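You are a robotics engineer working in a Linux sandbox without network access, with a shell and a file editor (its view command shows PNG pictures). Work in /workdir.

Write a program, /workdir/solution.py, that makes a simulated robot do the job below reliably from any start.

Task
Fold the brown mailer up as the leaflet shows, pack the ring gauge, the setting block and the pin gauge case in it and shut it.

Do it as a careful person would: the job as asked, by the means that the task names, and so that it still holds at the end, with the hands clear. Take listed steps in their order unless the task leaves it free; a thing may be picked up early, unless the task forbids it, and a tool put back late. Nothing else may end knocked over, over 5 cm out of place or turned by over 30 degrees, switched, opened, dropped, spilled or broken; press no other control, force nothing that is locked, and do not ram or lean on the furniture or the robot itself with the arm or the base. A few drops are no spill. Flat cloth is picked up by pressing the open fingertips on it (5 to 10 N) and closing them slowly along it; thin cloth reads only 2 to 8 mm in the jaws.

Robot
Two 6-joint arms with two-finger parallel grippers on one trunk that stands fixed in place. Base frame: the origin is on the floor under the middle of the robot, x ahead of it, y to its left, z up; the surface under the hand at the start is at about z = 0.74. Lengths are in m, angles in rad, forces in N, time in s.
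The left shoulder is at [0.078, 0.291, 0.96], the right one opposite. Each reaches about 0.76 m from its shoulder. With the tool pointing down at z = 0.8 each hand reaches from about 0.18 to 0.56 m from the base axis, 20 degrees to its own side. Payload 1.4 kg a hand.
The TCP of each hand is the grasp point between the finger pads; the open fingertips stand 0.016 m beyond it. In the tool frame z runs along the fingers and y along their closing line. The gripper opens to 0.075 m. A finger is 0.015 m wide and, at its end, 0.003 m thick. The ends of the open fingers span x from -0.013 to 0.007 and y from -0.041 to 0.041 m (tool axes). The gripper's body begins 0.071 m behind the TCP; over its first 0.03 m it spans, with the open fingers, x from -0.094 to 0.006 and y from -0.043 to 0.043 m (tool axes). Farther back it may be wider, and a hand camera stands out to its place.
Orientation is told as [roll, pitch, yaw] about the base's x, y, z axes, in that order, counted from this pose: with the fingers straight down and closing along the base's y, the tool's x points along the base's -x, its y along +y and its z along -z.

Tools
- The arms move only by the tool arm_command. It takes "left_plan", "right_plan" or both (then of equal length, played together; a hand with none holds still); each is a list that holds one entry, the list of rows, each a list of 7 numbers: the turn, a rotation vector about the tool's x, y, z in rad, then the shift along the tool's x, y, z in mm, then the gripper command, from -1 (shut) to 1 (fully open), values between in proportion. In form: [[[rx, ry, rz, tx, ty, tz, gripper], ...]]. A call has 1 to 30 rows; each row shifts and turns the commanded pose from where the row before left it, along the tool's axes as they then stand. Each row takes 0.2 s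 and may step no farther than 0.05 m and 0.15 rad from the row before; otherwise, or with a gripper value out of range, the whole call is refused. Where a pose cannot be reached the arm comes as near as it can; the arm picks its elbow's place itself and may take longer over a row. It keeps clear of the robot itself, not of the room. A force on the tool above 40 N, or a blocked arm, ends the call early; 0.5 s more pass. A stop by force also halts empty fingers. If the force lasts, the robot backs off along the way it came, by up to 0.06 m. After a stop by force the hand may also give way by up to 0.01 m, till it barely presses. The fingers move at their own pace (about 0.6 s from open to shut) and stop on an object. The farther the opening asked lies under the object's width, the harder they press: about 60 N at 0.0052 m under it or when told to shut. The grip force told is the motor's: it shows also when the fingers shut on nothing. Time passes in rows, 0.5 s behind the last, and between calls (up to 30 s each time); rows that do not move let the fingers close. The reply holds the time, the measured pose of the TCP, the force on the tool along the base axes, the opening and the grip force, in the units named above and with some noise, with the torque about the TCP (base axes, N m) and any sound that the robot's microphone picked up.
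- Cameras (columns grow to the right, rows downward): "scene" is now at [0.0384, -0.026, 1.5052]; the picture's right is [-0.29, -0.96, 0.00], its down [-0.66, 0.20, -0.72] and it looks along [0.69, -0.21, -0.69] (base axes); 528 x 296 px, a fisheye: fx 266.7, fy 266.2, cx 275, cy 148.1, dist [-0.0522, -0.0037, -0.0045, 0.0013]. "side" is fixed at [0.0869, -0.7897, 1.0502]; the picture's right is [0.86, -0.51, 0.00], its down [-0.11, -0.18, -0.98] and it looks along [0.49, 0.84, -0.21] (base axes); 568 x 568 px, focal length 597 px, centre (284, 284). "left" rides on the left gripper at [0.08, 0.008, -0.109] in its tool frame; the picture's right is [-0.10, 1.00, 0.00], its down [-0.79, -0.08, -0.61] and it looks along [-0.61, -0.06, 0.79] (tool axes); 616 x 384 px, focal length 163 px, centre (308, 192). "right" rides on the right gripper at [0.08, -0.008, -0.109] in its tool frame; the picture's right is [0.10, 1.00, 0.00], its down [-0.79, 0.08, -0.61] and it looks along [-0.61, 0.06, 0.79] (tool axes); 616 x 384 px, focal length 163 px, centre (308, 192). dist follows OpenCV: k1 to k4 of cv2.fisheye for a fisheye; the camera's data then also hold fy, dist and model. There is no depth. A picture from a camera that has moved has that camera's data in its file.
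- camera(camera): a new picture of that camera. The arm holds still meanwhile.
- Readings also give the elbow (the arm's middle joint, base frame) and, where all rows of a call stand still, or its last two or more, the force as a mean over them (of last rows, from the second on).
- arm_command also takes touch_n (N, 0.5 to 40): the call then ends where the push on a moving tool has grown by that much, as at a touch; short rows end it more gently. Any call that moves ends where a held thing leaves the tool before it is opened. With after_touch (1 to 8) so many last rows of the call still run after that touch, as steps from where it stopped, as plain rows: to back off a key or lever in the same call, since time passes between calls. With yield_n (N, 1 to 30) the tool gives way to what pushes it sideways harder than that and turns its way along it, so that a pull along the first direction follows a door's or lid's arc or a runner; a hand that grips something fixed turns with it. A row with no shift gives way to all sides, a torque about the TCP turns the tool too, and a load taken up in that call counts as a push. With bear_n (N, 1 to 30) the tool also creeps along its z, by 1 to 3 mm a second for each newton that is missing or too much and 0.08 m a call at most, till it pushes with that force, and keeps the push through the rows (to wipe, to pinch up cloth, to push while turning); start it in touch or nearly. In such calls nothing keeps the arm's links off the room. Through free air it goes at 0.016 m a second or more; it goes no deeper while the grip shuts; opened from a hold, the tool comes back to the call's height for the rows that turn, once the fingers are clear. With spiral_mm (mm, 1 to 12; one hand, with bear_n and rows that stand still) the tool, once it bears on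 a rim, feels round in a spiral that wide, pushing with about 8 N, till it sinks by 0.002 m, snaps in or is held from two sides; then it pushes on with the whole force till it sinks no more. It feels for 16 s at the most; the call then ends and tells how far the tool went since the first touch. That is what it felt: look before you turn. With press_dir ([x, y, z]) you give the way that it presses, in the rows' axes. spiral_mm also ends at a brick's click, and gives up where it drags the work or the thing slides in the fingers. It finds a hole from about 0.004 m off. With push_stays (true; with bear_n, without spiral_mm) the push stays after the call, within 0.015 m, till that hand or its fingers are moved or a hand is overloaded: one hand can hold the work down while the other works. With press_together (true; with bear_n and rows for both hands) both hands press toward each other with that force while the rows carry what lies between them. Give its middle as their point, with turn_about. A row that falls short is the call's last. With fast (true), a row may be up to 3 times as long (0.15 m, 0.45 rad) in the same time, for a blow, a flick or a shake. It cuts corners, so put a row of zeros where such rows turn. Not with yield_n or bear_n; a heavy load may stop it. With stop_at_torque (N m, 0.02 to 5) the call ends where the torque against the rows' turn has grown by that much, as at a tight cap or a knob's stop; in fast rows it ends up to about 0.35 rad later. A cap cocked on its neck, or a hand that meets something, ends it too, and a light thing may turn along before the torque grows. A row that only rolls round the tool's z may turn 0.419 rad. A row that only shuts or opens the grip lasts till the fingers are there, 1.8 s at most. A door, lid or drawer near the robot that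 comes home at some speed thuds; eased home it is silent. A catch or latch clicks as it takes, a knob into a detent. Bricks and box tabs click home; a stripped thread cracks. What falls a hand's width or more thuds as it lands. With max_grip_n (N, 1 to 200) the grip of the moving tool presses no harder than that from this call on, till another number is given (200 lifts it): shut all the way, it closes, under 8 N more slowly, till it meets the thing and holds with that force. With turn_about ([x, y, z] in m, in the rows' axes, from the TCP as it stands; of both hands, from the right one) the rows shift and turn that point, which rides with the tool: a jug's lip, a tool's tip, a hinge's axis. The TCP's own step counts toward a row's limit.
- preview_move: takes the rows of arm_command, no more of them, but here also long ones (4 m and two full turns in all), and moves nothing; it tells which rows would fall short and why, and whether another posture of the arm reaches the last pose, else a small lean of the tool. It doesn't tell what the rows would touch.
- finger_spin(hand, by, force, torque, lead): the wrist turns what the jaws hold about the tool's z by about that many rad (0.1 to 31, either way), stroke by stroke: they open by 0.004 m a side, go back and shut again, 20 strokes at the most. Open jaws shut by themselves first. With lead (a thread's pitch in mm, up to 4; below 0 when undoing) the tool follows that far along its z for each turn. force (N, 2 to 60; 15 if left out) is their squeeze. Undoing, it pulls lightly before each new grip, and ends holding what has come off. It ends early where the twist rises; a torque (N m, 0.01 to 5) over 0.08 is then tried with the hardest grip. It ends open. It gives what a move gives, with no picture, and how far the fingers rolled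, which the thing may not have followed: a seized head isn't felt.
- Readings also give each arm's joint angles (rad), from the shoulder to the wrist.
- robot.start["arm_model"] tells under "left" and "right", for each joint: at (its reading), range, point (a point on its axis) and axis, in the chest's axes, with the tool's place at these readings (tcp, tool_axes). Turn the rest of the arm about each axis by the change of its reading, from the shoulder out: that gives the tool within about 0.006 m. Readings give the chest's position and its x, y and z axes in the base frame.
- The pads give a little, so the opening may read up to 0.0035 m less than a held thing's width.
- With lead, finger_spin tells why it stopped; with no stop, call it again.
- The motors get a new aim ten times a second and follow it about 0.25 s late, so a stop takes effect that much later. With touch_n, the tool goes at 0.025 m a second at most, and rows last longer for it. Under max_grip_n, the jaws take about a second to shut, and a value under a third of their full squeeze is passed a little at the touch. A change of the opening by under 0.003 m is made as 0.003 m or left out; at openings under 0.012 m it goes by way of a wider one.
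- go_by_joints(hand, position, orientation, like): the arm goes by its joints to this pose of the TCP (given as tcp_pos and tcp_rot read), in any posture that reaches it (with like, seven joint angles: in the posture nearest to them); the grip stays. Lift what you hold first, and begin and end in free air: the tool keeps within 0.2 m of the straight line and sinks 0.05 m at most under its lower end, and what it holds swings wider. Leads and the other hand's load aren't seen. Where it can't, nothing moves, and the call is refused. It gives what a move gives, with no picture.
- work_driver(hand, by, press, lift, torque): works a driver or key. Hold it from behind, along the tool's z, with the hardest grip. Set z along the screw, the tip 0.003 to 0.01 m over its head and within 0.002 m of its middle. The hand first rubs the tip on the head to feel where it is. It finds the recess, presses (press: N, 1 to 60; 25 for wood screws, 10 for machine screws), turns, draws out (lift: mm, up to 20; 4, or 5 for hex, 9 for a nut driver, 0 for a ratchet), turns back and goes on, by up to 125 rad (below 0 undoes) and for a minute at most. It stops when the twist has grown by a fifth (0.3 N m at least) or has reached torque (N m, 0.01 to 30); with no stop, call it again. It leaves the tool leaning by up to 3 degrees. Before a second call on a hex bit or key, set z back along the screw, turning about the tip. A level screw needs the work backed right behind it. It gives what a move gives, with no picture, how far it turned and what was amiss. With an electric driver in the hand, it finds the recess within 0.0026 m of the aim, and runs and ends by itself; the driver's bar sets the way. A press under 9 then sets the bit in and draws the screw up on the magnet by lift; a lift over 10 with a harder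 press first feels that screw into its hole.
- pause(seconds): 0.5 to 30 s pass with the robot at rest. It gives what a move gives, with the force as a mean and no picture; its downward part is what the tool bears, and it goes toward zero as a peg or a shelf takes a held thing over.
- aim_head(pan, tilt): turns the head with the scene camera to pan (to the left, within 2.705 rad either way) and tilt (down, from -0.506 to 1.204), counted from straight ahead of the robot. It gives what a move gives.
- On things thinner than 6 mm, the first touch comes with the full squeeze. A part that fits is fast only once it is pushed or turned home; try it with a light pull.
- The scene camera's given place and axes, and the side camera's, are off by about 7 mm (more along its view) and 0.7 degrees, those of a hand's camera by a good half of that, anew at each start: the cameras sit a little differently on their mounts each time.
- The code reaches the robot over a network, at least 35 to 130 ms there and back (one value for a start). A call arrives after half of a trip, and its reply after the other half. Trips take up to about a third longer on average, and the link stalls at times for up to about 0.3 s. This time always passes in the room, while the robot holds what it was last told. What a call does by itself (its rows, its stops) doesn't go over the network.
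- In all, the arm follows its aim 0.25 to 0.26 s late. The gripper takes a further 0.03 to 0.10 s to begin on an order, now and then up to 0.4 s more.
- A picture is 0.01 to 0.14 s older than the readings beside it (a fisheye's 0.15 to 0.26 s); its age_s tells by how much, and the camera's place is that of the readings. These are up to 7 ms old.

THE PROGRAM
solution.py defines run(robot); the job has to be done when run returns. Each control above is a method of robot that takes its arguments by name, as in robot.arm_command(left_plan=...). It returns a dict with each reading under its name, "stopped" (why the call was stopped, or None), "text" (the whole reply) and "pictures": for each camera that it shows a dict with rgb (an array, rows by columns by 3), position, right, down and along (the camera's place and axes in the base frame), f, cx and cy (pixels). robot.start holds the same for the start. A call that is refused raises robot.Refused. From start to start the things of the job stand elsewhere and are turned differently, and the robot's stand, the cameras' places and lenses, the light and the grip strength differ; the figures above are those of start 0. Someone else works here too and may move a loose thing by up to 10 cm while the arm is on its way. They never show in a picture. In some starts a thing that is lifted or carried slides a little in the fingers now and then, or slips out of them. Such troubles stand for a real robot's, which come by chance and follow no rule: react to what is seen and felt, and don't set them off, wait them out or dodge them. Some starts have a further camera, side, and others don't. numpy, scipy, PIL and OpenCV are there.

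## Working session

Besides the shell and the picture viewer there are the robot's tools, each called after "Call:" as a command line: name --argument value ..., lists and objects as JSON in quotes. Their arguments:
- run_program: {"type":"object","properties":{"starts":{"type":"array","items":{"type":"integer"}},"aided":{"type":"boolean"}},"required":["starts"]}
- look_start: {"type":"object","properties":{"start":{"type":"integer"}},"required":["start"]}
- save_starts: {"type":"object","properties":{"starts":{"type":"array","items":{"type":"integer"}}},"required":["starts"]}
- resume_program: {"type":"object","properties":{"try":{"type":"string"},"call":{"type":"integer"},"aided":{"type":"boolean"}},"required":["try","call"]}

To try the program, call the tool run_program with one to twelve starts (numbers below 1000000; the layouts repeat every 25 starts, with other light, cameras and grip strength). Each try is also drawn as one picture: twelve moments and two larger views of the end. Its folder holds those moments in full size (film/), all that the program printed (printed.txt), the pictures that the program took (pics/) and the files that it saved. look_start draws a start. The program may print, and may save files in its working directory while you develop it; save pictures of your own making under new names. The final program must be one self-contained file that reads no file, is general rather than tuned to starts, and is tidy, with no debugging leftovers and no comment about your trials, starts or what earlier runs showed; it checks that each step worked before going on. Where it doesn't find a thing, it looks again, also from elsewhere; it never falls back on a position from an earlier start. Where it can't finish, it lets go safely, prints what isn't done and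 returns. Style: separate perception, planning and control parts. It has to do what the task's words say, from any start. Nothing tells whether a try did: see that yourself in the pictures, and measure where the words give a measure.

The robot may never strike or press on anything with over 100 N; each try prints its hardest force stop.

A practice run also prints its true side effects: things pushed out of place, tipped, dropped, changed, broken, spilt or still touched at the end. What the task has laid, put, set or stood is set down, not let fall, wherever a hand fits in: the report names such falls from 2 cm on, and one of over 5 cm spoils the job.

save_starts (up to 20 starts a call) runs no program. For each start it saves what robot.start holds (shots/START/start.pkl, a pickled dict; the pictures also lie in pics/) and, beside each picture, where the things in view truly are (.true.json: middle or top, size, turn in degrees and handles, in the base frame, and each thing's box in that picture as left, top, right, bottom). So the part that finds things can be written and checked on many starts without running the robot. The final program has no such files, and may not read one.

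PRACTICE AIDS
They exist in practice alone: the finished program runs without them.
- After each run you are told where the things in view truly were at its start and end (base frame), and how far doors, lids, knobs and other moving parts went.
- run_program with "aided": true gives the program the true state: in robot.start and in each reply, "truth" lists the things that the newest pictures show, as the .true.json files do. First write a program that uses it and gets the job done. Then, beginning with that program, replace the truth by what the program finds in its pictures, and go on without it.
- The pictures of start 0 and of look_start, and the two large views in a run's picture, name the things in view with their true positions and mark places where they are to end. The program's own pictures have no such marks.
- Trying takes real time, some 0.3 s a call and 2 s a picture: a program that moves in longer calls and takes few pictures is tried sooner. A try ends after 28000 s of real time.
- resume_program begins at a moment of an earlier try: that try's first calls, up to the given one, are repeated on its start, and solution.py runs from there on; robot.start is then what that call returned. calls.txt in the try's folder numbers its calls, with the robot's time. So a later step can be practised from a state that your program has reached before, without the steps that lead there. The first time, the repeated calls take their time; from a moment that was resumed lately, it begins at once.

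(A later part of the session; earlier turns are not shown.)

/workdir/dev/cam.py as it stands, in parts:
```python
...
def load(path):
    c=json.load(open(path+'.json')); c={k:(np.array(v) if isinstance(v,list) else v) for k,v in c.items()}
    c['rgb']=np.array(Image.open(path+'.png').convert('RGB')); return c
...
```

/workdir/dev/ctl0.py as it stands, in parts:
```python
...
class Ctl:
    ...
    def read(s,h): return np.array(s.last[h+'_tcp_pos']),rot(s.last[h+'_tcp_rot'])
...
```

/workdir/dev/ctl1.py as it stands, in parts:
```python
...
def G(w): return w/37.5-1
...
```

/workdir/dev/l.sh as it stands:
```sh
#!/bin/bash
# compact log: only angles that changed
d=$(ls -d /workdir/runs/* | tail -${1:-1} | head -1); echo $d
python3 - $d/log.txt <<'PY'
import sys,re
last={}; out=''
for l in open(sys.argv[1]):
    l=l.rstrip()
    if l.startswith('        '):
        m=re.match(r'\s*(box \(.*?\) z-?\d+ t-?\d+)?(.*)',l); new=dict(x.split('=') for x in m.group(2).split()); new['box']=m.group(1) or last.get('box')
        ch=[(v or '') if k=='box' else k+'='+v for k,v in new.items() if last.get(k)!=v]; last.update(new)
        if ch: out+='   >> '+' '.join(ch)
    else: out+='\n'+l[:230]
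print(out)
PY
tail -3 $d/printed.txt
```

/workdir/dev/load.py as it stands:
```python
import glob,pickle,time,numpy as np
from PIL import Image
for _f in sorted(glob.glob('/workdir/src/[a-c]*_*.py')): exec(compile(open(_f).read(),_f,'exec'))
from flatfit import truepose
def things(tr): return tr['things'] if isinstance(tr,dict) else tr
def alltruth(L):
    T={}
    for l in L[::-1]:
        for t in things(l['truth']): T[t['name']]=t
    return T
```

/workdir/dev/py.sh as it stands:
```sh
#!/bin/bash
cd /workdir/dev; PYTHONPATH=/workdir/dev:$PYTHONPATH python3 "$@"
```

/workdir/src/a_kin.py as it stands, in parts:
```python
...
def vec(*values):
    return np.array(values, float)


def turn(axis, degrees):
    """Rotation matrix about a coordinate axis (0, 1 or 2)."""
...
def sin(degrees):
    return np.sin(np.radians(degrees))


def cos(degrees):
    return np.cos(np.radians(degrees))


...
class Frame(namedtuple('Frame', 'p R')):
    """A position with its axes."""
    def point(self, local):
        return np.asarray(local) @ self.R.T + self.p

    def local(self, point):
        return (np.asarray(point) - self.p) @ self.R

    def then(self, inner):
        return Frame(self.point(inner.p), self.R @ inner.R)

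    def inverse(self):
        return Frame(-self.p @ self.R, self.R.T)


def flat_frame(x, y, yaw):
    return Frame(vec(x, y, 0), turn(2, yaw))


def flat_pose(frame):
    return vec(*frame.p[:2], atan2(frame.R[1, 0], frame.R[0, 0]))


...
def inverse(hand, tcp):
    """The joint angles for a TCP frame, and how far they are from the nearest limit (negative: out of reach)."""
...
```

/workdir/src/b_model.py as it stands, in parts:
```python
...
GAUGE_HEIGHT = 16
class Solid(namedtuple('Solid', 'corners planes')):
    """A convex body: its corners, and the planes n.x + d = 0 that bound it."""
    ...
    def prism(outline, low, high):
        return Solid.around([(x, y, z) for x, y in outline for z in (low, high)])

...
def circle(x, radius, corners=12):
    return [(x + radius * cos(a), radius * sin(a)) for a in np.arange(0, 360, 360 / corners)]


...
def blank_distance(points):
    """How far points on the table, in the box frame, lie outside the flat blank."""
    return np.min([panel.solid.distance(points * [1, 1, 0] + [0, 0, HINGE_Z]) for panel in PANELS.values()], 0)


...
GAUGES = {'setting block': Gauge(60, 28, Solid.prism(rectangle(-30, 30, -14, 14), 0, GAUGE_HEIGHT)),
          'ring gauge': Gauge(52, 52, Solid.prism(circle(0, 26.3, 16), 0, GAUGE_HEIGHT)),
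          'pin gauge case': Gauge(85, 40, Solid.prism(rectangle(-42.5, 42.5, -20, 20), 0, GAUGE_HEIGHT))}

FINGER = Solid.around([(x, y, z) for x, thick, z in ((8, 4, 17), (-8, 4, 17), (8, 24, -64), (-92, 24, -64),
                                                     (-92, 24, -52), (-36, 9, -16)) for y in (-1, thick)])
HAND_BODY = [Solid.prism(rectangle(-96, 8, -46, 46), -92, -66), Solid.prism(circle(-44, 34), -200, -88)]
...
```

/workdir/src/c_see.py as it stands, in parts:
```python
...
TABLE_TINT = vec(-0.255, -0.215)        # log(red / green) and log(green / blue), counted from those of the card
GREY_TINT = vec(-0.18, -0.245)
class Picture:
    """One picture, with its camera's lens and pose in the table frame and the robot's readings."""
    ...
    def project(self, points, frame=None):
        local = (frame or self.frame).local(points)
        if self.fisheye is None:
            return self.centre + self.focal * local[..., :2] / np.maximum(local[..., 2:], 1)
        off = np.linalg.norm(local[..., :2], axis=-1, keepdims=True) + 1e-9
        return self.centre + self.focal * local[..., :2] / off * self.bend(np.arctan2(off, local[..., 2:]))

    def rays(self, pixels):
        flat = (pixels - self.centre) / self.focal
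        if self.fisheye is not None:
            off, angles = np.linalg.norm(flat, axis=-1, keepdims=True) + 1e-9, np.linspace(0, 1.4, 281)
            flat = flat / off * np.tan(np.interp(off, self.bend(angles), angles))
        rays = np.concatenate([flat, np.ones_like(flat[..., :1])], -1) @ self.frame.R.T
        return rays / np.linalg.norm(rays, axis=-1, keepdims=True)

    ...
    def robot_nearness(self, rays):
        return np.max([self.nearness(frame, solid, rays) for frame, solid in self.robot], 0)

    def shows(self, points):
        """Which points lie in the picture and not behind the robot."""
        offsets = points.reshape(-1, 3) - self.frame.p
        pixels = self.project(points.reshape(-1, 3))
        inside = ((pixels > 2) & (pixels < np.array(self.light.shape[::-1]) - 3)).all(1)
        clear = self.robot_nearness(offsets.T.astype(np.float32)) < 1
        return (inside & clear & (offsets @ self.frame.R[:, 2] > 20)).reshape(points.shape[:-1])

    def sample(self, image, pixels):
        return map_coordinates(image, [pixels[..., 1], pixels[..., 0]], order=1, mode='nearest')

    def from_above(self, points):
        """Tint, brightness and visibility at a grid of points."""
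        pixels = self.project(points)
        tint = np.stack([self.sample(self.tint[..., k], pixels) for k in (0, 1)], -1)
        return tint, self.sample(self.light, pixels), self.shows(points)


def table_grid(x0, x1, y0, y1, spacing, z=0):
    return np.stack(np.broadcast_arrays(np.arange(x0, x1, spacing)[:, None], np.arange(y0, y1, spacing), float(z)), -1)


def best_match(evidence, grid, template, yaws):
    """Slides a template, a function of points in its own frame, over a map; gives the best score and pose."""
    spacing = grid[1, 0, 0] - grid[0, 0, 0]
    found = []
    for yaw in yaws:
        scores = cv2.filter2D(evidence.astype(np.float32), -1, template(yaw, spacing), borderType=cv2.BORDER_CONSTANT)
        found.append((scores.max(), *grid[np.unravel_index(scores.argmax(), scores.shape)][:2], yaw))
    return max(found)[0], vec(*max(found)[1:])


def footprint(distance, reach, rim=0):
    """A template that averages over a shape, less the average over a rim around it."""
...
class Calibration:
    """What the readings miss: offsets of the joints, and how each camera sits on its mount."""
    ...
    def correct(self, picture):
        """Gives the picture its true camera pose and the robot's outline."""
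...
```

View /tmp/a.png

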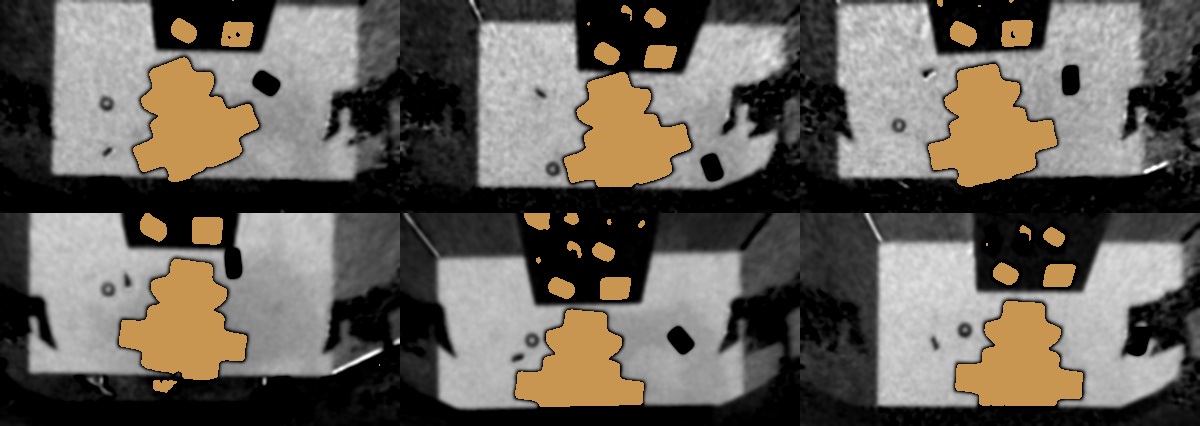

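```bash
cd /workdir; cat > src/c_see2.py <<'E'


# ----------------------------------------------------------------------------------------------------------------
# Perception: the bench and the gauges
# ----------------------------------------------------------------------------------------------------------------

Bench = namedtuple('Bench', 'near far right left')      # the free part of the table, up to the leaflet


def find_bench(picture, blank):
    grid = table_grid(100, 1000, -850, 750, 4)
    tint, _, shown = picture.from_above(grid)
    green = (cv2.GaussianBlur(tint, (0, 0), 1.5) - GREY_TINT) @ (TABLE_TINT - GREY_TINT) / 0.0065
    card = blank_distance(blank.local(grid)) < 10
    free = cv2.morphologyEx((shown & (green > 0.6) | card).astype(np.uint8), cv2.MORPH_OPEN, np.ones((3, 3)))
    labels = cv2.connectedComponents(free)[1]
    free = labels == np.median(labels[card])
    x, y = (np.ma.array(grid[..., k], mask=~free) for k in (0, 1))
    return Bench(np.median(x.min(0).compressed()), np.percentile(x.max(0).compressed(), 15),
                 np.percentile(y.min(1).compressed(), 40), np.percentile(y.max(1).compressed(), 60))


class Window:
    """A grid of a picture's pixels around some points, against which drawn solids are scored: by the evidence of
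    the pixels that they cover, and by the contrast along their outlines."""

    def __init__(self, picture, points, stride, evidence):
        self.picture, size = picture, np.array(picture.light.shape[::-1])
        pixels = picture.project(points)
        low = np.clip(pixels.min(0), 0, size - 8 * stride).astype(int)
        high = np.clip(pixels.max(0), low + 8 * stride, size).astype(int)
        pixels = np.stack(np.meshgrid(*(np.arange(a, b, stride) for a, b in zip(low, high))), -1)
        self.shape = pixels.shape[:2]
        self.rays = np.ascontiguousarray(picture.rays(pixels).reshape(-1, 3).T, np.float32)
        clear = (picture.robot_nearness(self.rays) == 0).reshape(self.shape)
        at = pixels[..., 1], pixels[..., 0]
        self.evidence = (clear * evidence(picture.tint[at], picture.light[at])).ravel()
        self.clear = clear.ravel()
        self.contrast = []
        for dx, dy in ((1, 0), (0, 1)):
            slope = np.abs(cv2.Sobel(picture.light, cv2.CV_32F, dx, dy)) / 8
            slope = cv2.dilate(slope, np.ones((1 + dy * (stride - 1), 1 + dx * (stride - 1)), np.uint8))
            both = np.s_[:self.shape[0] - dy, :self.shape[1] - dx], np.s_[dy:, dx:]
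            slope = picture.sample(slope, (pixels[both[0]] + pixels[both[1]]) / 2)
            self.contrast.append(clear[both[0]] * clear[both[1]] * (2 * np.tanh(slope / 0.05) - 0.7))

    def draw(self, parts, under=None):
        """Adds solids to a drawing, which holds the nearness and the number of the part that each ray meets."""
        nearness, labels = under or (np.zeros(self.rays.shape[1], np.float32), np.zeros(self.rays.shape[1], np.int8))
        for label, (frame, solid) in enumerate(parts, labels.max() + 1):
            new = self.picture.nearness(frame, solid, self.rays)
            labels, nearness = np.where(new > nearness, np.int8(label), labels), np.maximum(new, nearness)
        return nearness, labels

    def score(self, drawing):
        labels = drawing[1].reshape(self.shape)
        outlines = labels[:, 1:] != labels[:, :-1], labels[1:] != labels[:-1]
        return self.evidence @ (drawing[1] > 0) + sum(c[on].sum() for c, on in zip(self.contrast, outlines))


def climb(score, values, steps, halvings):
    """Raises a score by changing one value at a time, in ever smaller steps."""
    best = score(values)
    for size in 0.5 ** np.arange(halvings):
        for step in np.tile(np.diag(steps)[np.array(steps) > 0] * size, (2, 1)):
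            for sign in (1, -1):
                before = best
                while (trial := score(values + sign * step)) > best:
                    values, best = values + sign * step, trial
                if best > before:
                    break
    return values


def gauge_evidence(name, tint, shade):
    """How much a colour, and a brightness counted from its surroundings, speak for a gauge: from 0 to 1."""
    redness = tint @ [0.645, -0.765]                    # 0 on card and on the table, 0.07 on grey
    red = np.clip((redness - 0.08) / 0.12, 0, 1)
    if name == 'pin gauge case':
        return red
    if name == 'setting block':
        return np.clip(-shade / 0.7, 0, 1) * (1 - red)
    return np.clip(np.maximum(redness / 0.05, np.minimum(np.abs(shade), 0.4)), 0, 1) * (1 - red)


def find_gauge(picture, name, area, floor=0):
    """The frame of a gauge that lies within an area (x0, x1, y0, y1), or None."""
    gauge = GAUGES[name]
    grid = table_grid(area[0] - 40, area[1] + 40, area[2] - 40, area[3] + 40, 4, floor + 0.7 * GAUGE_HEIGHT)
    tint, light, shown = picture.from_above(grid)
    around = cv2.medianBlur((np.where(shown, light, np.median(light)) * 40).astype(np.uint8), 41) / 40
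    within = (grid[..., :2] >= [area[0], area[2]]).all(-1) & (grid[..., :2] <= [area[1], area[3]]).all(-1)
    evidence = gauge_evidence(name, tint, light - around) * shown
    yaws = np.arange(0, 180, 15) if gauge.length > gauge.width else [0]
    score, pose = best_match(evidence, grid, footprint(gauge.solid.distance, 72, 16), yaws, within)
    if score < 0.3:
        return None

    def placed(pose):
        return Frame(vec(*pose[:2], floor), turn(2, pose[2]))
    window = Window(picture, placed(pose).point(HALO), 1,
                    lambda tint, light: gauge_evidence(name, tint, light - np.median(light)) - 0.45)
    pose = climb(lambda pose: window.score(window.draw([(placed(pose), gauge.solid)])), pose, [4, 4, 8 * (len(yaws) > 1)], 4)
    covered = window.draw([(placed(pose), gauge.solid)])[1] > 0
    print('      ',name,'%.2f %.2f'%(score,window.clear[covered].mean()),end='')
    return placed(pose) if covered.any() and window.clear[covered].mean() > 0.6 else None
E
python3 - <<'E'
s=open('/workdir/src/c_see.py').read()
s=s.replace("def best_match(evidence, grid, template, yaws):","def best_match(evidence, grid, template, yaws, allowed=True):")
s=s.replace("""borderType=cv2.BORDER_CONSTANT)
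        found""","""borderType=cv2.BORDER_CONSTANT)
        scores *= allowed
        found""")
open('/workdir/src/c_see.py','w').write(s)
s=open('/workdir/src/b_model.py').read()
s=s.replace("\nFINGER = ","HALO = Solid.prism(circle(0, 70, 8), 0, GAUGE_HEIGHT).corners\n\nFINGER = ",1)
open('/workdir/src/b_model.py','w').write(s)
E
cat > dev/t_items.py <<'E'
from load import *
np.set_printoptions(precision=0,suppress=True,linewidth=200)
OUT=pickle.load(open('cal075.pkl','rb'))
for k,D in OUT.items():
    L=pickle.load(open(f'/workdir/runs/075_start{k}/log.pkl','rb')); cal=Calibration(); cal.offsets,cal.mounts=D['offsets'],D['mounts']; T=alltruth(L)
    B=flat_frame(*D['blank']); G=B.then(flat_frame(*D['true']).inverse())
    for i in (0,1,2,10):
        l=L[i]; p=cal.correct(Picture(l['cam'],l['pic'],l['reply'])); t0=time.time()
        if i==0: bench=find_bench(p,B); print(k,np.array(bench))
        for n in ('pin gauge case','setting block','ring gauge'):
            t=G.then(flat_frame(T[n]['centre'][0]*1000,T[n]['centre'][1]*1000,T[n]['yaw'])); tp=flat_pose(t)
            if i and (n[0]=='p')!=(i==10): continue
            area=(bench.near+15,bench.far-15,bench.right+15,bench.left-15) if i==0 else (tp[0]-110,tp[0]+110,tp[1]-110,tp[1]+110)
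            f=find_gauge(p,n,area)
            if f is None: print(' None',end=''); continue
            p.robot.append((f,Solid.around(GAUGES[n].solid.corners*1.25)))
            e=flat_pose(f)-tp; e[2]=(e[2]+90)%180-90 if n[0]!='r' else 0; print(' ',e,end='')
        print('' if i in(0,10) else '',end='\n' if i in (0,10) else ' |')
E
dev/py.sh t_items.py | sed 's/ gauge//g; s/setting //g; s/   */ /g'
```

```text
0 [ 244. 736. -682. 530.]
 pin case 0.79 1.00 [-1. 2. -2.] block 0.76 0.03 None ring 0.75 1.00 [-5. -1. 0.]
 block 0.62 1.00 [2. 0. 0.] ring 0.71 1.00 [ 2. -1. 0.] | None ring 0.72 1.00 [2. 2. 0.] | pin case 0.41 0.09 None
1 [ 204. 648. -582. 622.]
 pin case 0.81 1.00 [ 1. 3. -2.] block 0.71 1.00 [-2. -1. -4.] ring 0.78 1.00 [0. 0. 0.]
 block 0.55 0.16 None ring 0.64 1.00 [2. 2. 0.] | block 0.71 1.00 [0. 0. 2.] None | pin case 0.76 1.00 [-0. -2. 1.]
2 [ 248. 736. -622. 594.]
 pin case 0.76 1.00 [-2. 2. -1.] block 0.75 0.05 None ring 0.71 1.00 [-3. -4. 0.]
 block 0.51 0.07 None ring 0.31 0.31 None | block 0.70 1.00 [ 2. -2. 1.] ring 0.71 1.00 [ 2. -2. 0.] | pin case 0.63 1.00 [3. 1. 0.]
5 [ 208. 652. -730. 430.]
 pin case 0.80 1.00 [ 1. 2. -1.] block 0.80 0.03 None ring 0.72 1.00 [ 2. -2. 0.]
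 block 0.52 0.00 None ring 0.61 1.00 [0. 2. 0.] | block 0.69 1.00 [4. 2. 1.] None | pin case 0.56 1.00 [ 2. -2. 1.]
7 [ 244. 732. -622. 594.]
 pin case 0.79 1.00 [-2. 1. 1.] block 0.76 0.04 None ring 0.71 1.00 [-0. 0. 0.]
 block 0.59 0.63 [-9. 7. -7.] ring 0.67 1.00 [-0. 3. 0.] | block 0.70 1.00 [-14. 5. -82.] ring 0.49 1.00 [1. 2. 0.] | None
11 [ 192. 636. -722. 482.]
 pin case 0.81 1.00 [1. 2. 3.] block 0.75 1.00 [-4. -2. -0.] ring 0.71 1.00 [0. 1. 0.]
 block 0.52 0.00 None ring 0.66 1.00 [-1. 2. 0.] | block 0.72 1.00 [1. 0. 2.] None | pin case 0.67 0.98 [ 1. 1. -1.]
13 [ 208. 692. -722. 486.]
 pin case 0.78 1.00 [-1. 1. 3.] block 0.79 0.04 None ring 0.78 1.00 [ 1. -0. 0.]
 block 0.73 0.86 [-3. -1. -1.] ring 0.65 1.00 [0. 2. 0.] | block 0.70 1.00 [ 2. 0. -1.] ring 0.48 1.00 [2. 2. 0.] | None
14 [ 308. 683. -590. 626.]
 None block 0.76 1.00 [-0. -0. 3.] ring 0.67 1.00 [-6. -2. 0.]
 block 0.77 0.14 None ring 0.40 0.00 None | block 0.82 0.98 [-1. 0. -1.] ring 0.65 1.00 [4. 2. 0.] | pin case 0.46 0.54 None
18 [ 176. 576. -614. 590.]
 pin case 0.76 1.00 [-1. 1. 1.] block 0.75 0.02 None ring 0.77 1.00 [-2. -2. 0.]
 block 0.56 0.99 [-2. 0. -0.] ring 0.67 1.00 [-1. 0. 0.] | block 0.56 1.00 [ 0. 1. -0.] ring 0.63 1.00 [2. 2. 0.] | pin case 0.65 1.00 [1. 2. 1.]
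19 [ 180. 632. -719. 434.]
 pin case 0.55 0.37 None block 0.77 0.04 None ring 0.81 1.00 [-0. -1. 0.]
 block 0.40 0.00 None ring 0.72 1.00 [-1. 0. 0.] | block 0.66 1.00 [ 2. -1. 1.] ring 0.66 1.00 [4. 0. 0.] | pin case 0.63 1.00 [0. 3. 1.]
```

```bash
cd /workdir; python3 - <<'E'
s=open('/workdir/src/c_see.py').read()
s=s.replace("""        clear = self.robot_nearness(offsets.T.astype(np.float32)) < 1
""","""        rays = offsets / np.linalg.norm(offsets, axis=1, keepdims=True)
        clear = self.robot_nearness(rays.T.astype(np.float32)) == 0
""")
open('/workdir/src/c_see.py','w').write(s)
E
dev/py.sh t_cal.py | grep -v off | cut -c1-150; dev/py.sh t_items.py | sed 's/ gauge//g; s/setting //g; s/   */ /g'
```

```text
0 rough [-3.7 -3.6 -1.2] fine [-8.5 -4.8 -1.3] ................... 1.2 5.3s head [ 0.  -0.8  4.6 -0.2  0.2  0.9]
1 rough [ 6.3 -4.4  0.3] fine [ 7.9 -6.1 -1.1] ................... 1.2 5.0s head [ 1.2 -1.7 -6.3  0.2  0.3  0.5]
2 rough [-5.5  1.1  1. ] fine [-4.2  4.3  0.9] ................... 1.1 5.3s head [ -0.1  -0.7 -14.    0.1  -0.1  -0.7]
5 rough [ 8.3 -1.1  1.5] fine [ 7.9 -3.4 -0.8] ................... 1.1 4.7s head [ 0.5 -2.  -6.6  0.1  0.3  0.5]
7 rough [ 9.2 14.6  1. ] fine [-6.4  2.1  0.5] ................... 1.2 5.3s head [ 4.1  3.4  0.7 -0.5  0.5 -0.2]
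11 rough [-5.4 -0.9 -0.4] fine [-4.9 -0.7 -0.5] ................... 1.3 5.4s head [1.8 0.1 6.7 0.  0.2 0.1]
13 rough [-10.8  22.2  -0.8] fine [ 0.9  0.2 -0.1] ................... 1.2 4.9s head [ 4.8 -3.9 -1.2  0.4  0.8  0.2]
14 rough [10.9  1.1  0.4] fine [ 5.3 -8.5 -0.8] ................... 1.2 5.2s head [ 2.3  0.3  4.8 -0.3  0.3  0.6]
18 rough [-7.2 -0.  -0. ] fine [-13.    3.2   1.2] ................... 1.2 5.1s head [-2.   2.5  5.7 -0.1 -0.3 -0.6]
19 rough [-5.6 -5.5  0.6] fine [-11.5  -4.6  -0.2] ................... 1.2 5.1s head [ 0.8  2.2  9.2 -0.2  0.1  0.1]
0 [ 244. 736. -678. 530.]
 pin case 0.79 1.00 [-2. 3. 2.] block 0.76 1.00 [-1. -2. 3.] ring 0.75 1.00 [-5. -1. 0.]
 block 0.62 1.00 [2. 0. 0.] ring 0.73 1.00 [ 2. -1. 0.] | None ring 0.71 1.00 [2. 2. 0.] | None
1 [ 208. 648. -582. 622.]
 pin case 0.81 1.00 [0. 2. 2.] block 0.71 1.00 [-2. -0. -3.] ring 0.78 1.00 [1. 2. 0.]
 block 0.45 1.00 [-108. 85. 71.] None | block 0.71 1.00 [0. 0. 1.] None | pin case 0.76 1.00 [-0. -2. 1.]
2 [ 248. 740. -618. 594.]
 pin case 0.76 1.00 [-2. 1. -1.] block 0.73 1.00 [-0. -2. 0.] ring 0.70 1.00 [-4. -5. 0.]
 None ring 0.37 0.63 [114. 92. 0.] | block 0.70 1.00 [ 2. -1. 1.] ring 0.71 1.00 [ 2. -1. 0.] | pin case 0.63 1.00 [2. 0. 1.]
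5 [ 208. 652. -666. 430.]
 pin case 0.80 1.00 [ 1. 2. -1.] block 0.76 1.00 [-2. -0. 1.] ring 0.69 1.00 [ 2. -2. 0.]
 block 0.31 0.15 None ring 0.61 1.00 [0. 2. 0.] | block 0.69 1.00 [4. 2. 1.] None | pin case 0.56 1.00 [ 2. -2. 1.]
7 [ 244. 732. -618. 594.]
 pin case 0.79 1.00 [-0. 1. 1.] block 0.70 1.00 [-1. -1. 0.] ring 0.71 1.00 [3. 2. 0.]
 block 0.50 0.70 [-7. 3. -4.] ring 0.67 1.00 [-0. 3. 0.] | block 0.76 1.00 [-14. 4. -82.] ring 0.49 1.00 [1. 0. 0.] | None
11 [ 208. 636. -676. 482.]
 pin case 0.81 1.00 [0. 2. 5.] block 0.75 1.00 [-2. -1. 1.] ring 0.70 1.00 [-1. 0. 0.]
 None ring 0.66 1.00 [-1. 2. 0.] | block 0.72 1.00 [2. 0. 2.] None | pin case 0.70 0.97 [ 2. 1. -0.]
13 [ 208. 692. -678. 486.]
 pin case 0.78 1.00 [-2. 1. 1.] block 0.75 1.00 [-2. -2. -5.] ring 0.78 1.00 [ 1. -0. 0.]
 block 0.65 0.86 [-3. -1. -2.] ring 0.64 1.00 [0. 2. 0.] | block 0.67 1.00 [2. 0. 0.] ring 0.48 1.00 [2. 2. 0.] | None
14 [ 308. 796. -590. 626.]
 pin case 0.73 1.00 [-2. 3. 2.] block 0.77 1.00 [-1. 1. -1.] ring 0.67 1.00 [-5. -3. 0.]
 block 0.71 1.00 [0. 0. 1.] None | block 0.81 0.98 [2. 1. 1.] ring 0.65 1.00 [4. 2. 0.] | pin case 0.47 0.59 None
18 [ 208. 576. -610. 590.]
 pin case 0.76 1.00 [-3. 2. -2.] block 0.74 1.00 [-1. -2. 2.] ring 0.77 1.00 [-5. -2. 0.]
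 block 0.56 0.99 [-2. 0. -0.] ring 0.66 1.00 [-2. 1. 0.] | block 0.56 1.00 [ 0. 1. -0.] ring 0.62 1.00 [2. 2. 0.] | pin case 0.65 1.00 [1. 2. 1.]
19 [ 208. 632. -615. 434.]
 pin case 0.36 0.31 None block 0.74 1.00 [-2. -0. -1.] ring 0.81 1.00 [-0. -0. 0.]
 block 0.48 0.92 [-2. 1. -2.] ring 0.72 1.00 [-1. 2. 0.] | block 0.66 1.00 [ 2. -1. 1.] ring 0.74 1.00 [4. 0. 0.] | pin case 0.62 1.00 [1. 2. 0.]
```

```bash
cd /workdir/dev; for f in exp17.py exp18.py exp19.py; do echo "=== $f"; cat $f; done; for r in 066 067 068 069; do tail -3 ../runs/${r}_start2/solution.py | cut -c1-120 | head -1; done; n=$(ls -d ../runs/* | wc -l); for r in 65 66 67 68 69; do ./l.sh $((76-r+11)) | cut -c1-170 | tail -32 | grep -v "^$" | head -0; done; ls -d ../runs/06*; ./l.sh 18 | cut -c1-175 | tail -45
```

```text
=== exp17.py
def experiment(c):
    c.reframe(); c.guard=25; K,H='left','right'; c.tag='again'
    def T(y,z,out,Fy=0,Fz=0,back=22,w=72,x=-2):
        return W(K,x,y+cos(out)*w/2,z-sin(out)*w/2,180,out,back,w,(0,Fy,Fz))
    def B(p,r=52): return T(98-r*sin(p)+4*cos(p),74+r*cos(p)+2*sin(p),I(p,30,15,90,3),-2*cos(p),-2*sin(p),22)
    def Q(w,z,y=100,Fz=0): return W(K,2,y,z,180,0,22,w,(0,0,Fz))
    c.move(6,left=[Q(14,45,75),Q(14,80,65),Q(14,110,70)]); c.move(left=[T(75,115,5)]); c.snap('side')
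    c.move(8,left=[T(65,90,3)]+[B(p) for p in (90,110,130)]); c.move(5,**{K:[Q(64,30,94)]})
    for w in (40,24,14,10,0):
        c.move(3,**{K:[Q(w,22)]*2})
    c.snap('side',K); c.move(5,**{K:[Q(20,22)]}); c.move(5,**{K:[Q(40,22)]}); c.snap('side',K)
=== exp18.py
def experiment(c):
    c.reframe(); c.guard=25; K,H='left','right'; c.tag='press'
    def Q(w,z,x=26,y=112,Fz=0,b=40,out=-4,Fy=0): return W(K,x,y,z,180,out,b,w,(0,Fy,-Fz))
    c.arms[K].contact=vec(6,0,-71)
    for F in np.arange(25,36):
        c.move(3,left=[Q(0,15,Fz=F)]*3); lean(c,K)
        if 'click' in c.reply['text']: break
    c.move(4,dict(max_grip_n=200),left=[Q(40,15,Fz=20),Q(40,30)]); c.move(5,left=[Q(60,30,y=100)]); lean(c,K); c.snap('side',K)
=== exp19.py
def experiment(c):
    c.reframe(); K,H='left','right'; c.tag='look'
    hold(c,H,0,140,160,20,10,N=16)
    def U(y,Fz,z=2,x=33,Fy=0): return W(K,x,y+30*cos(8),z+30*sin(8),180,-8,0,60,(0,Fy,-Fz))
    for x in (33,0):
        c.move(left=[U(80,0,40,x),U(80,0,10,x)]); c.move(4,left=[U(80,3,2,x)]*2); out=[]
        for y in np.arange(82,126,2.):
            c.quiet=True; c.move(3,left=[U(y,3,2,x,1)]); c.quiet=False; p=c.frame.local(c.arms[K].true_tcp(c.reply).point([0,30,16])); q=c.frame.local(c.arms[K].true_tcp(c.reply).point([0,-30,16])); p=p if p[1]<q[1] else q
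            out.append('%.1f/%.1f'%(p[1],p[2]))
        say('x',x,' '.join(out[:11])); say(' '.join(out[11:]))
        c.move(left=[U(110,0,30,x)])
        c.move(3,left=[Q(0,15,Fz=F)]*3); lean(c,K)
    if os.environ.get('DRY'): c.ang.update(F=90,B=86,Lw=2,Lid=-18,Rbe=90,Rfe=90,Lbe=90,Lfe=90,Lo=90,Lt=90,Li=90); c.move
    for w in (56,40,30,20,12,0,0):
    c.move(4,dict(max_grip_n=200),**{K:[Q(40,17,Fz=10),Q(40,30)]}); c.arms[K].contact=FINGERTIP
../runs/060_start2
../runs/061_start2
../runs/062_start2
../runs/063_start2
../runs/064_start2
../runs/065_start2
../runs/066_start2
../runs/067_start2
../runs/068_start2
../runs/069_start2
/workdir/runs/069_start2
   >> F=91 Lfe=90 Lbe=90 Lo=90 Lt=93 Li=88 Rfe=90 Rbe=90 Ro=90 Rt=70 Ri=110 box (376 7 -3) z1 t0
restored /workdir/runs/068_start2/states.pkl 204
#205 494s press | r (38 -110 28) err(-1 -2 -2) F(-1 0 0) w36.0   >> Rt=69 Rw=1 box (376 6 -3) z1 t0
      lean 35.8 out -4.4 grip 0.0 tab 95.5 2.84
#206 497s press | r (38 -110 17) err(-2 -4 -1) F(-3 -2 16) w36.4   >> Rt=70 Ri=109
      lean 36.0 out -4.6 grip 1.3 tab 95.5 2.80
#207 511s press | r (38 -110 17) err(-3 6 -4) F(0 -1 12) w9.2
   !! #207 ['heard: click, click']   >> B=88 Rt=87 Ri=94 box (376 6 -3) z0 t0
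      lean 35.6 out -1.2 grip 22.3 tab 97.0 0.75
#208 512s press | r (38 -110 17) err(-3 6 -4) F(0 1 12) w9.2
      lean 35.6 out -1.2 grip 22.6 tab 97.0 0.75
#209 513s press | r (38 -110 17) err(-3 6 -4) F(-1 0 15) w9.2
      lean 35.6 out -1.3 grip 22.6 tab 96.9 0.75
#210 514s press | r (38 -110 17) err(-3 6 -5) F(-3 0 18) w9.2
      lean 35.5 out -1.3 grip 22.4 tab 96.9 0.75
#211 515s press | r (38 -110 17) err(-3 6 -5) F(-2 -1 19) w9.2
      lean 35.5 out -1.4 grip 22.7 tab 96.9 0.75
#212 516s press | r (38 -110 17) err(-3 5 -5) F(-3 0 22) w9.2
      lean 35.4 out -1.5 grip 21.8 tab 97.0 0.74
#213 517s press | r (38 -110 17) err(-4 5 -5) F(-2 -1 23) w9.2
      lean 35.3 out -1.5 grip 23.0 tab 97.0 0.74
#214 518s press | r (38 -110 17) err(-6 3 -8) F(-2 -1 24) w9.2   >> Ri=93
      lean 35.0 out -1.8 grip 22.7 tab 97.0 0.72
#215 519s press | r (38 -110 17) err(-7 1 -10) F(-2 -1 28) w9.2
      lean 34.7 out -2.2 grip 22.9 tab 97.0 0.71
#216 520s press | r (38 -110 17) err(-8 1 -11) F(-2 -1 27) w9.2
      lean 34.6 out -2.3 grip 22.4 tab 97.0 0.69
#217 521s press | r (38 -110 17) err(-8 1 -11) F(-3 -1 30) w9.2   >> Rt=88
      lean 34.5 out -2.5 grip 22.5 tab 96.9 0.65
#218 522s press | r (38 -110 17) err(-8 0 -11) F(-2 0 30) w9.2   >> Ri=92
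      lean 34.5 out -2.5 grip 22.5 tab 97.0 0.59
#219 523s press | r (38 -110 17) err(-8 0 -12) F(-3 -1 32) w9.2   >> Rt=89 Ri=91
      lean 34.5 out -2.5 grip 22.5 tab 97.0 0.49
#220 524s press | r (38 -110 17) err(-9 0 -12) F(-3 -1 34) w9.2   >> Rt=90 Ri=90
      lean 34.5 out -2.7 grip 22.0 tab 97.0 0.35
#221 527s press | r (38 -110 30) err(-2 -3 -2) F(1 1 -2) w40.5   >> Lt=92 Rt=93 Ri=87 box (376 4 -3) z1 t0
#222 530s press | l (3 97 26) err(29 -12 27) F(-1 0 0) w39.8   >> Lt=91 Li=89 Lw=2 box (396 -8 -1) z0 t0
#223 534s press | l (-20 280 160) err(17 -9 23) F(-4 -2 -2) w39.8 | r (-20 -280 160) err(1 -1 2) F(0 0 0) w40.5
#225 pic scene
#226 pic side
```

```bash
cd /workdir/dev; cat > /tmp/v.py <<'E'
from load import *
OUT=pickle.load(open('cal075.pkl','rb'))
for k,far in ((18,578),(5,654)):
    D=OUT[k]; L=pickle.load(open(f'/workdir/runs/075_start{k}/log.pkl','rb')); cal=Calibration(); cal.offsets,cal.mounts=D['offsets'],D['mounts']
    P=[cal.correct(Picture(l['cam'],l['pic'],l['reply'])) for l in L]; res=[]
    for a in range(0,50,4):
      for dx in (0,6,12):
        S,Y=np.meshgrid(np.arange(30,250,3.),np.arange(-150,150,3.)+D['blank'][1],indexing='ij'); G=np.stack([far+dx+S*sin(a),Y,S*cos(a)],-1)
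        _,l0,s0=P[0].from_above(G); cs=[]
        for p in P[1:]:
            _,l1,s1=p.from_above(G); m=s0&s1
            if m.sum()>2000: cs.append(np.corrcoef(l0[m],l1[m])[0,1])
        res.append((round(np.mean(cs),2),a,dx))
    print(k,sorted(res)[-3:])
E
./py.sh /tmp/v.py
```

```text
18 [(np.float64(0.87), 28, 12), (np.float64(0.89), 32, 0), (np.float64(0.91), 28, 6)]
5 [(np.float64(0.87), 28, 12), (np.float64(0.88), 28, 6), (np.float64(0.88), 32, 0)]
```

```bash
cd /workdir/dev; cat > /tmp/v.py <<'E'
from load import *
np.set_printoptions(precision=0,suppress=True,linewidth=200)
for r in ('067','068','069'):
    S=pickle.load(open(f'/workdir/runs/{r}_start2/states.pkl','rb')); last=None
    for s in S:
        o,c,a,l=s['arms']['left']; d=Frame(*c).p-Frame(*s['tcp']['left']).p
        cur=(np.round(d/4).tolist(),np.round(s['ft']['left'][:3]/5).tolist())
        if cur!=last: print(r,s['n'],s['tag'],'cmd-meas',d,'F',s['ft']['left'][:3],'aimF',a[3],'w',a[2]); last=cur
E
./py.sh /tmp/v.py; grep -h '!!' ../runs/06[6-9]_start2/log.txt | cut -c1-200; ./l.sh 19 | cut -c1-150 | tail -22;  tail -42 ../runs/068_start2/solution.py | grep -n "def experiment" -A8 | cut -c1-260
```

```text
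067 178 grab cmd-meas [ 0. -2. -3.] F [-2.  1.  1.] aimF [0. 0. 0.] w 20.0
067 179 grab cmd-meas [-34.  19. -31.] F [ 0. -0. 13.] aimF [  0.   0. -12.] w 0.0
067 195 press cmd-meas [-35.  19. -30.] F [-0. -1. 12.] aimF [  0.   0. -12.] w 0.0
067 196 press cmd-meas [-35.  19. -30.] F [-1. -0. 14.] aimF [  0.   0. -12.] w 0.0
067 198 press cmd-meas [-35.  19. -30.] F [-1. -0. 12.] aimF [  0.   0. -12.] w 0.0
067 199 press cmd-meas [-35.  19. -30.] F [-0.  0. 13.] aimF [  0.   0. -12.] w 0.0
067 203 press cmd-meas [-35.  19. -30.] F [ 0. -0. 12.] aimF [  0.   0. -12.] w 0.0
068 194 pinch cmd-meas [-35.  19. -31.] F [-2.  0. 14.] aimF [  0.   0. -12.] w 0.0
068 195 pinch cmd-meas [-36.  20. -33.] F [ 0. -0.  1.] aimF [  0.   0. -12.] w 0.0
068 198 pinch cmd-meas [-36.  18. -32.] F [-1.  0.  2.] aimF [  0.   0. -12.] w 0.0
069 205 press cmd-meas [-36.  18. -33.] F [-0. -0. -0.] aimF [  0.   0. -12.] w 0.0
069 221 press cmd-meas [-37.  20. -33.] F [-0.  0. -1.] aimF [  0.   0. -12.] w 0.0
069 222 press cmd-meas [-25.  11. -30.] F [-1. -0. -0.] aimF [0. 0. 0.] w 40.0
069 223 press cmd-meas [-14.   9. -25.] F [-4. -2. -2.] aimF [0. 0. 0.] w 40.0
069 224 press cmd-meas [-14.   9. -25.] F [-2. -1. -1.] aimF [0. 0. 0.] w 40.0
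   !! #175 ['heard: click, click']
   !! #203 ["right hand out of reach, approached as far as the arm can: row 1 (row 1: the arm would meet the robot's body; "]
   !! #195 ['stopped in row 4 (right hand): the held thing left the tool; the commanded pose is now the measured one']
   !! #199 ['stopped in row 3 (right hand): the held thing left the tool; the commanded pose is now the measured one']
   !! #201 ['stopped in row 3 (right hand): the held thing left the tool; the commanded pose is now the measured one']
   !! #207 ['heard: click, click']
   !! #195 ['stopped in row 4 (right hand): the held thing left the tool; the commanded pose is now the measured one']   >> Rbe=89 Ro=89 Rt=97 Ri=44 b
#196 482s pinch | r (10 -77 18) err(1 -1 -1) F(2 1 0) w54.2   >> Rt=98 box (375 4 -3) z0 t0
      lean 24.1 out -0.1 grip 1.3 tab 50.5 16.83
#197 484s pinch | r (10 -85 18) err(1 -1 -2) F(2 2 -2) w39.3   >> Lt=93 Rbe=90 Ri=57 box (375 5 -3) z1 t0
      lean 24.4 out -0.4 grip 1.1 tab 65.1 7.12
#198 485s pinch | r (10 -90 18) err(1 0 -3) F(2 1 -2) w28.6   >> Rt=97 Ri=66 box (375 7 -3) z1 t0
      lean 24.1 out -0.1 grip 4.1 tab 74.6 3.32
#199 486s pinch | r (11 -93 18) err(0 0 0) F(1 0 0) w19.4
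   !! #199 ['stopped in row 3 (right hand): the held thing left the tool; the commanded pose is now the measured one']   >> Li=87 Rt=78 Ri=93 box (376
#200 487s pinch | r (10 -95 18) err(1 2 1) F(-1 -2 -1) w19.2   >> box (376 7 -3) z2 t1
      lean 24.1 out 0.4 grip 6.6 tab 84.5 3.12
#201 489s pinch | r (12 -97 17) err(0 0 0) F(0 0 -1) w11.1
   !! #201 ['stopped in row 3 (right hand): the held thing left the tool; the commanded pose is now the measured one']   >> Li=88 Ro=90 Rt=69 Ri=109 b
#202 489s pinch | r (10 -99 18) err(1 2 -1) F(1 -1 -2) w11.1   >> box (376 7 -3) z1 t0
      lean 24.3 out 0.1 grip 4.3 tab 94.4 2.85
#203 490s pinch | r (10 -100 18) err(2 1 0) F(2 3 0) w8.3   >> B=87 Rt=70 Ri=110
      lean 24.2 out 0.0 grip 52.5 tab 97.0 2.75
#204 492s pinch | r (10 -100 18) err(2 1 0) F(2 2 0) w8.3
      lean 24.2 out 0.0 grip 53.1 tab 97.0 2.75
#205 493s pinch | r (10 -104 20) err(-2 -1 -1) F(3 3 -1) w30.1   >> Rt=69
      lean 23.8 out -0.2 grip 0.1 tab 95.5 2.83
#206 pic right   >> Lbe=90
36:def experiment(c):
37-    c.reframe(); c.guard=25; K,H='right','left'; c.tag='pinch'
38-    def Q(w,z,x=10,y=100,Fz=0,b=24,out=0,Fy=0): return W(K,x,y,z,180,out,b,w,(0,Fy,-Fz))
39-    c.move(5,**{K:[Q(72,20,y=84)]}); lean(c,K)
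40-    for w in (56,40,30,20,12,0,0):
41-        c.move(3,**{K:[Q(w,18,y=min(100,105-w/2))]*2}); lean(c,K)
42-    c.move(4,**{K:[Q(30,20,y=104)]*2}); lean(c,K); c.snap(K)
```

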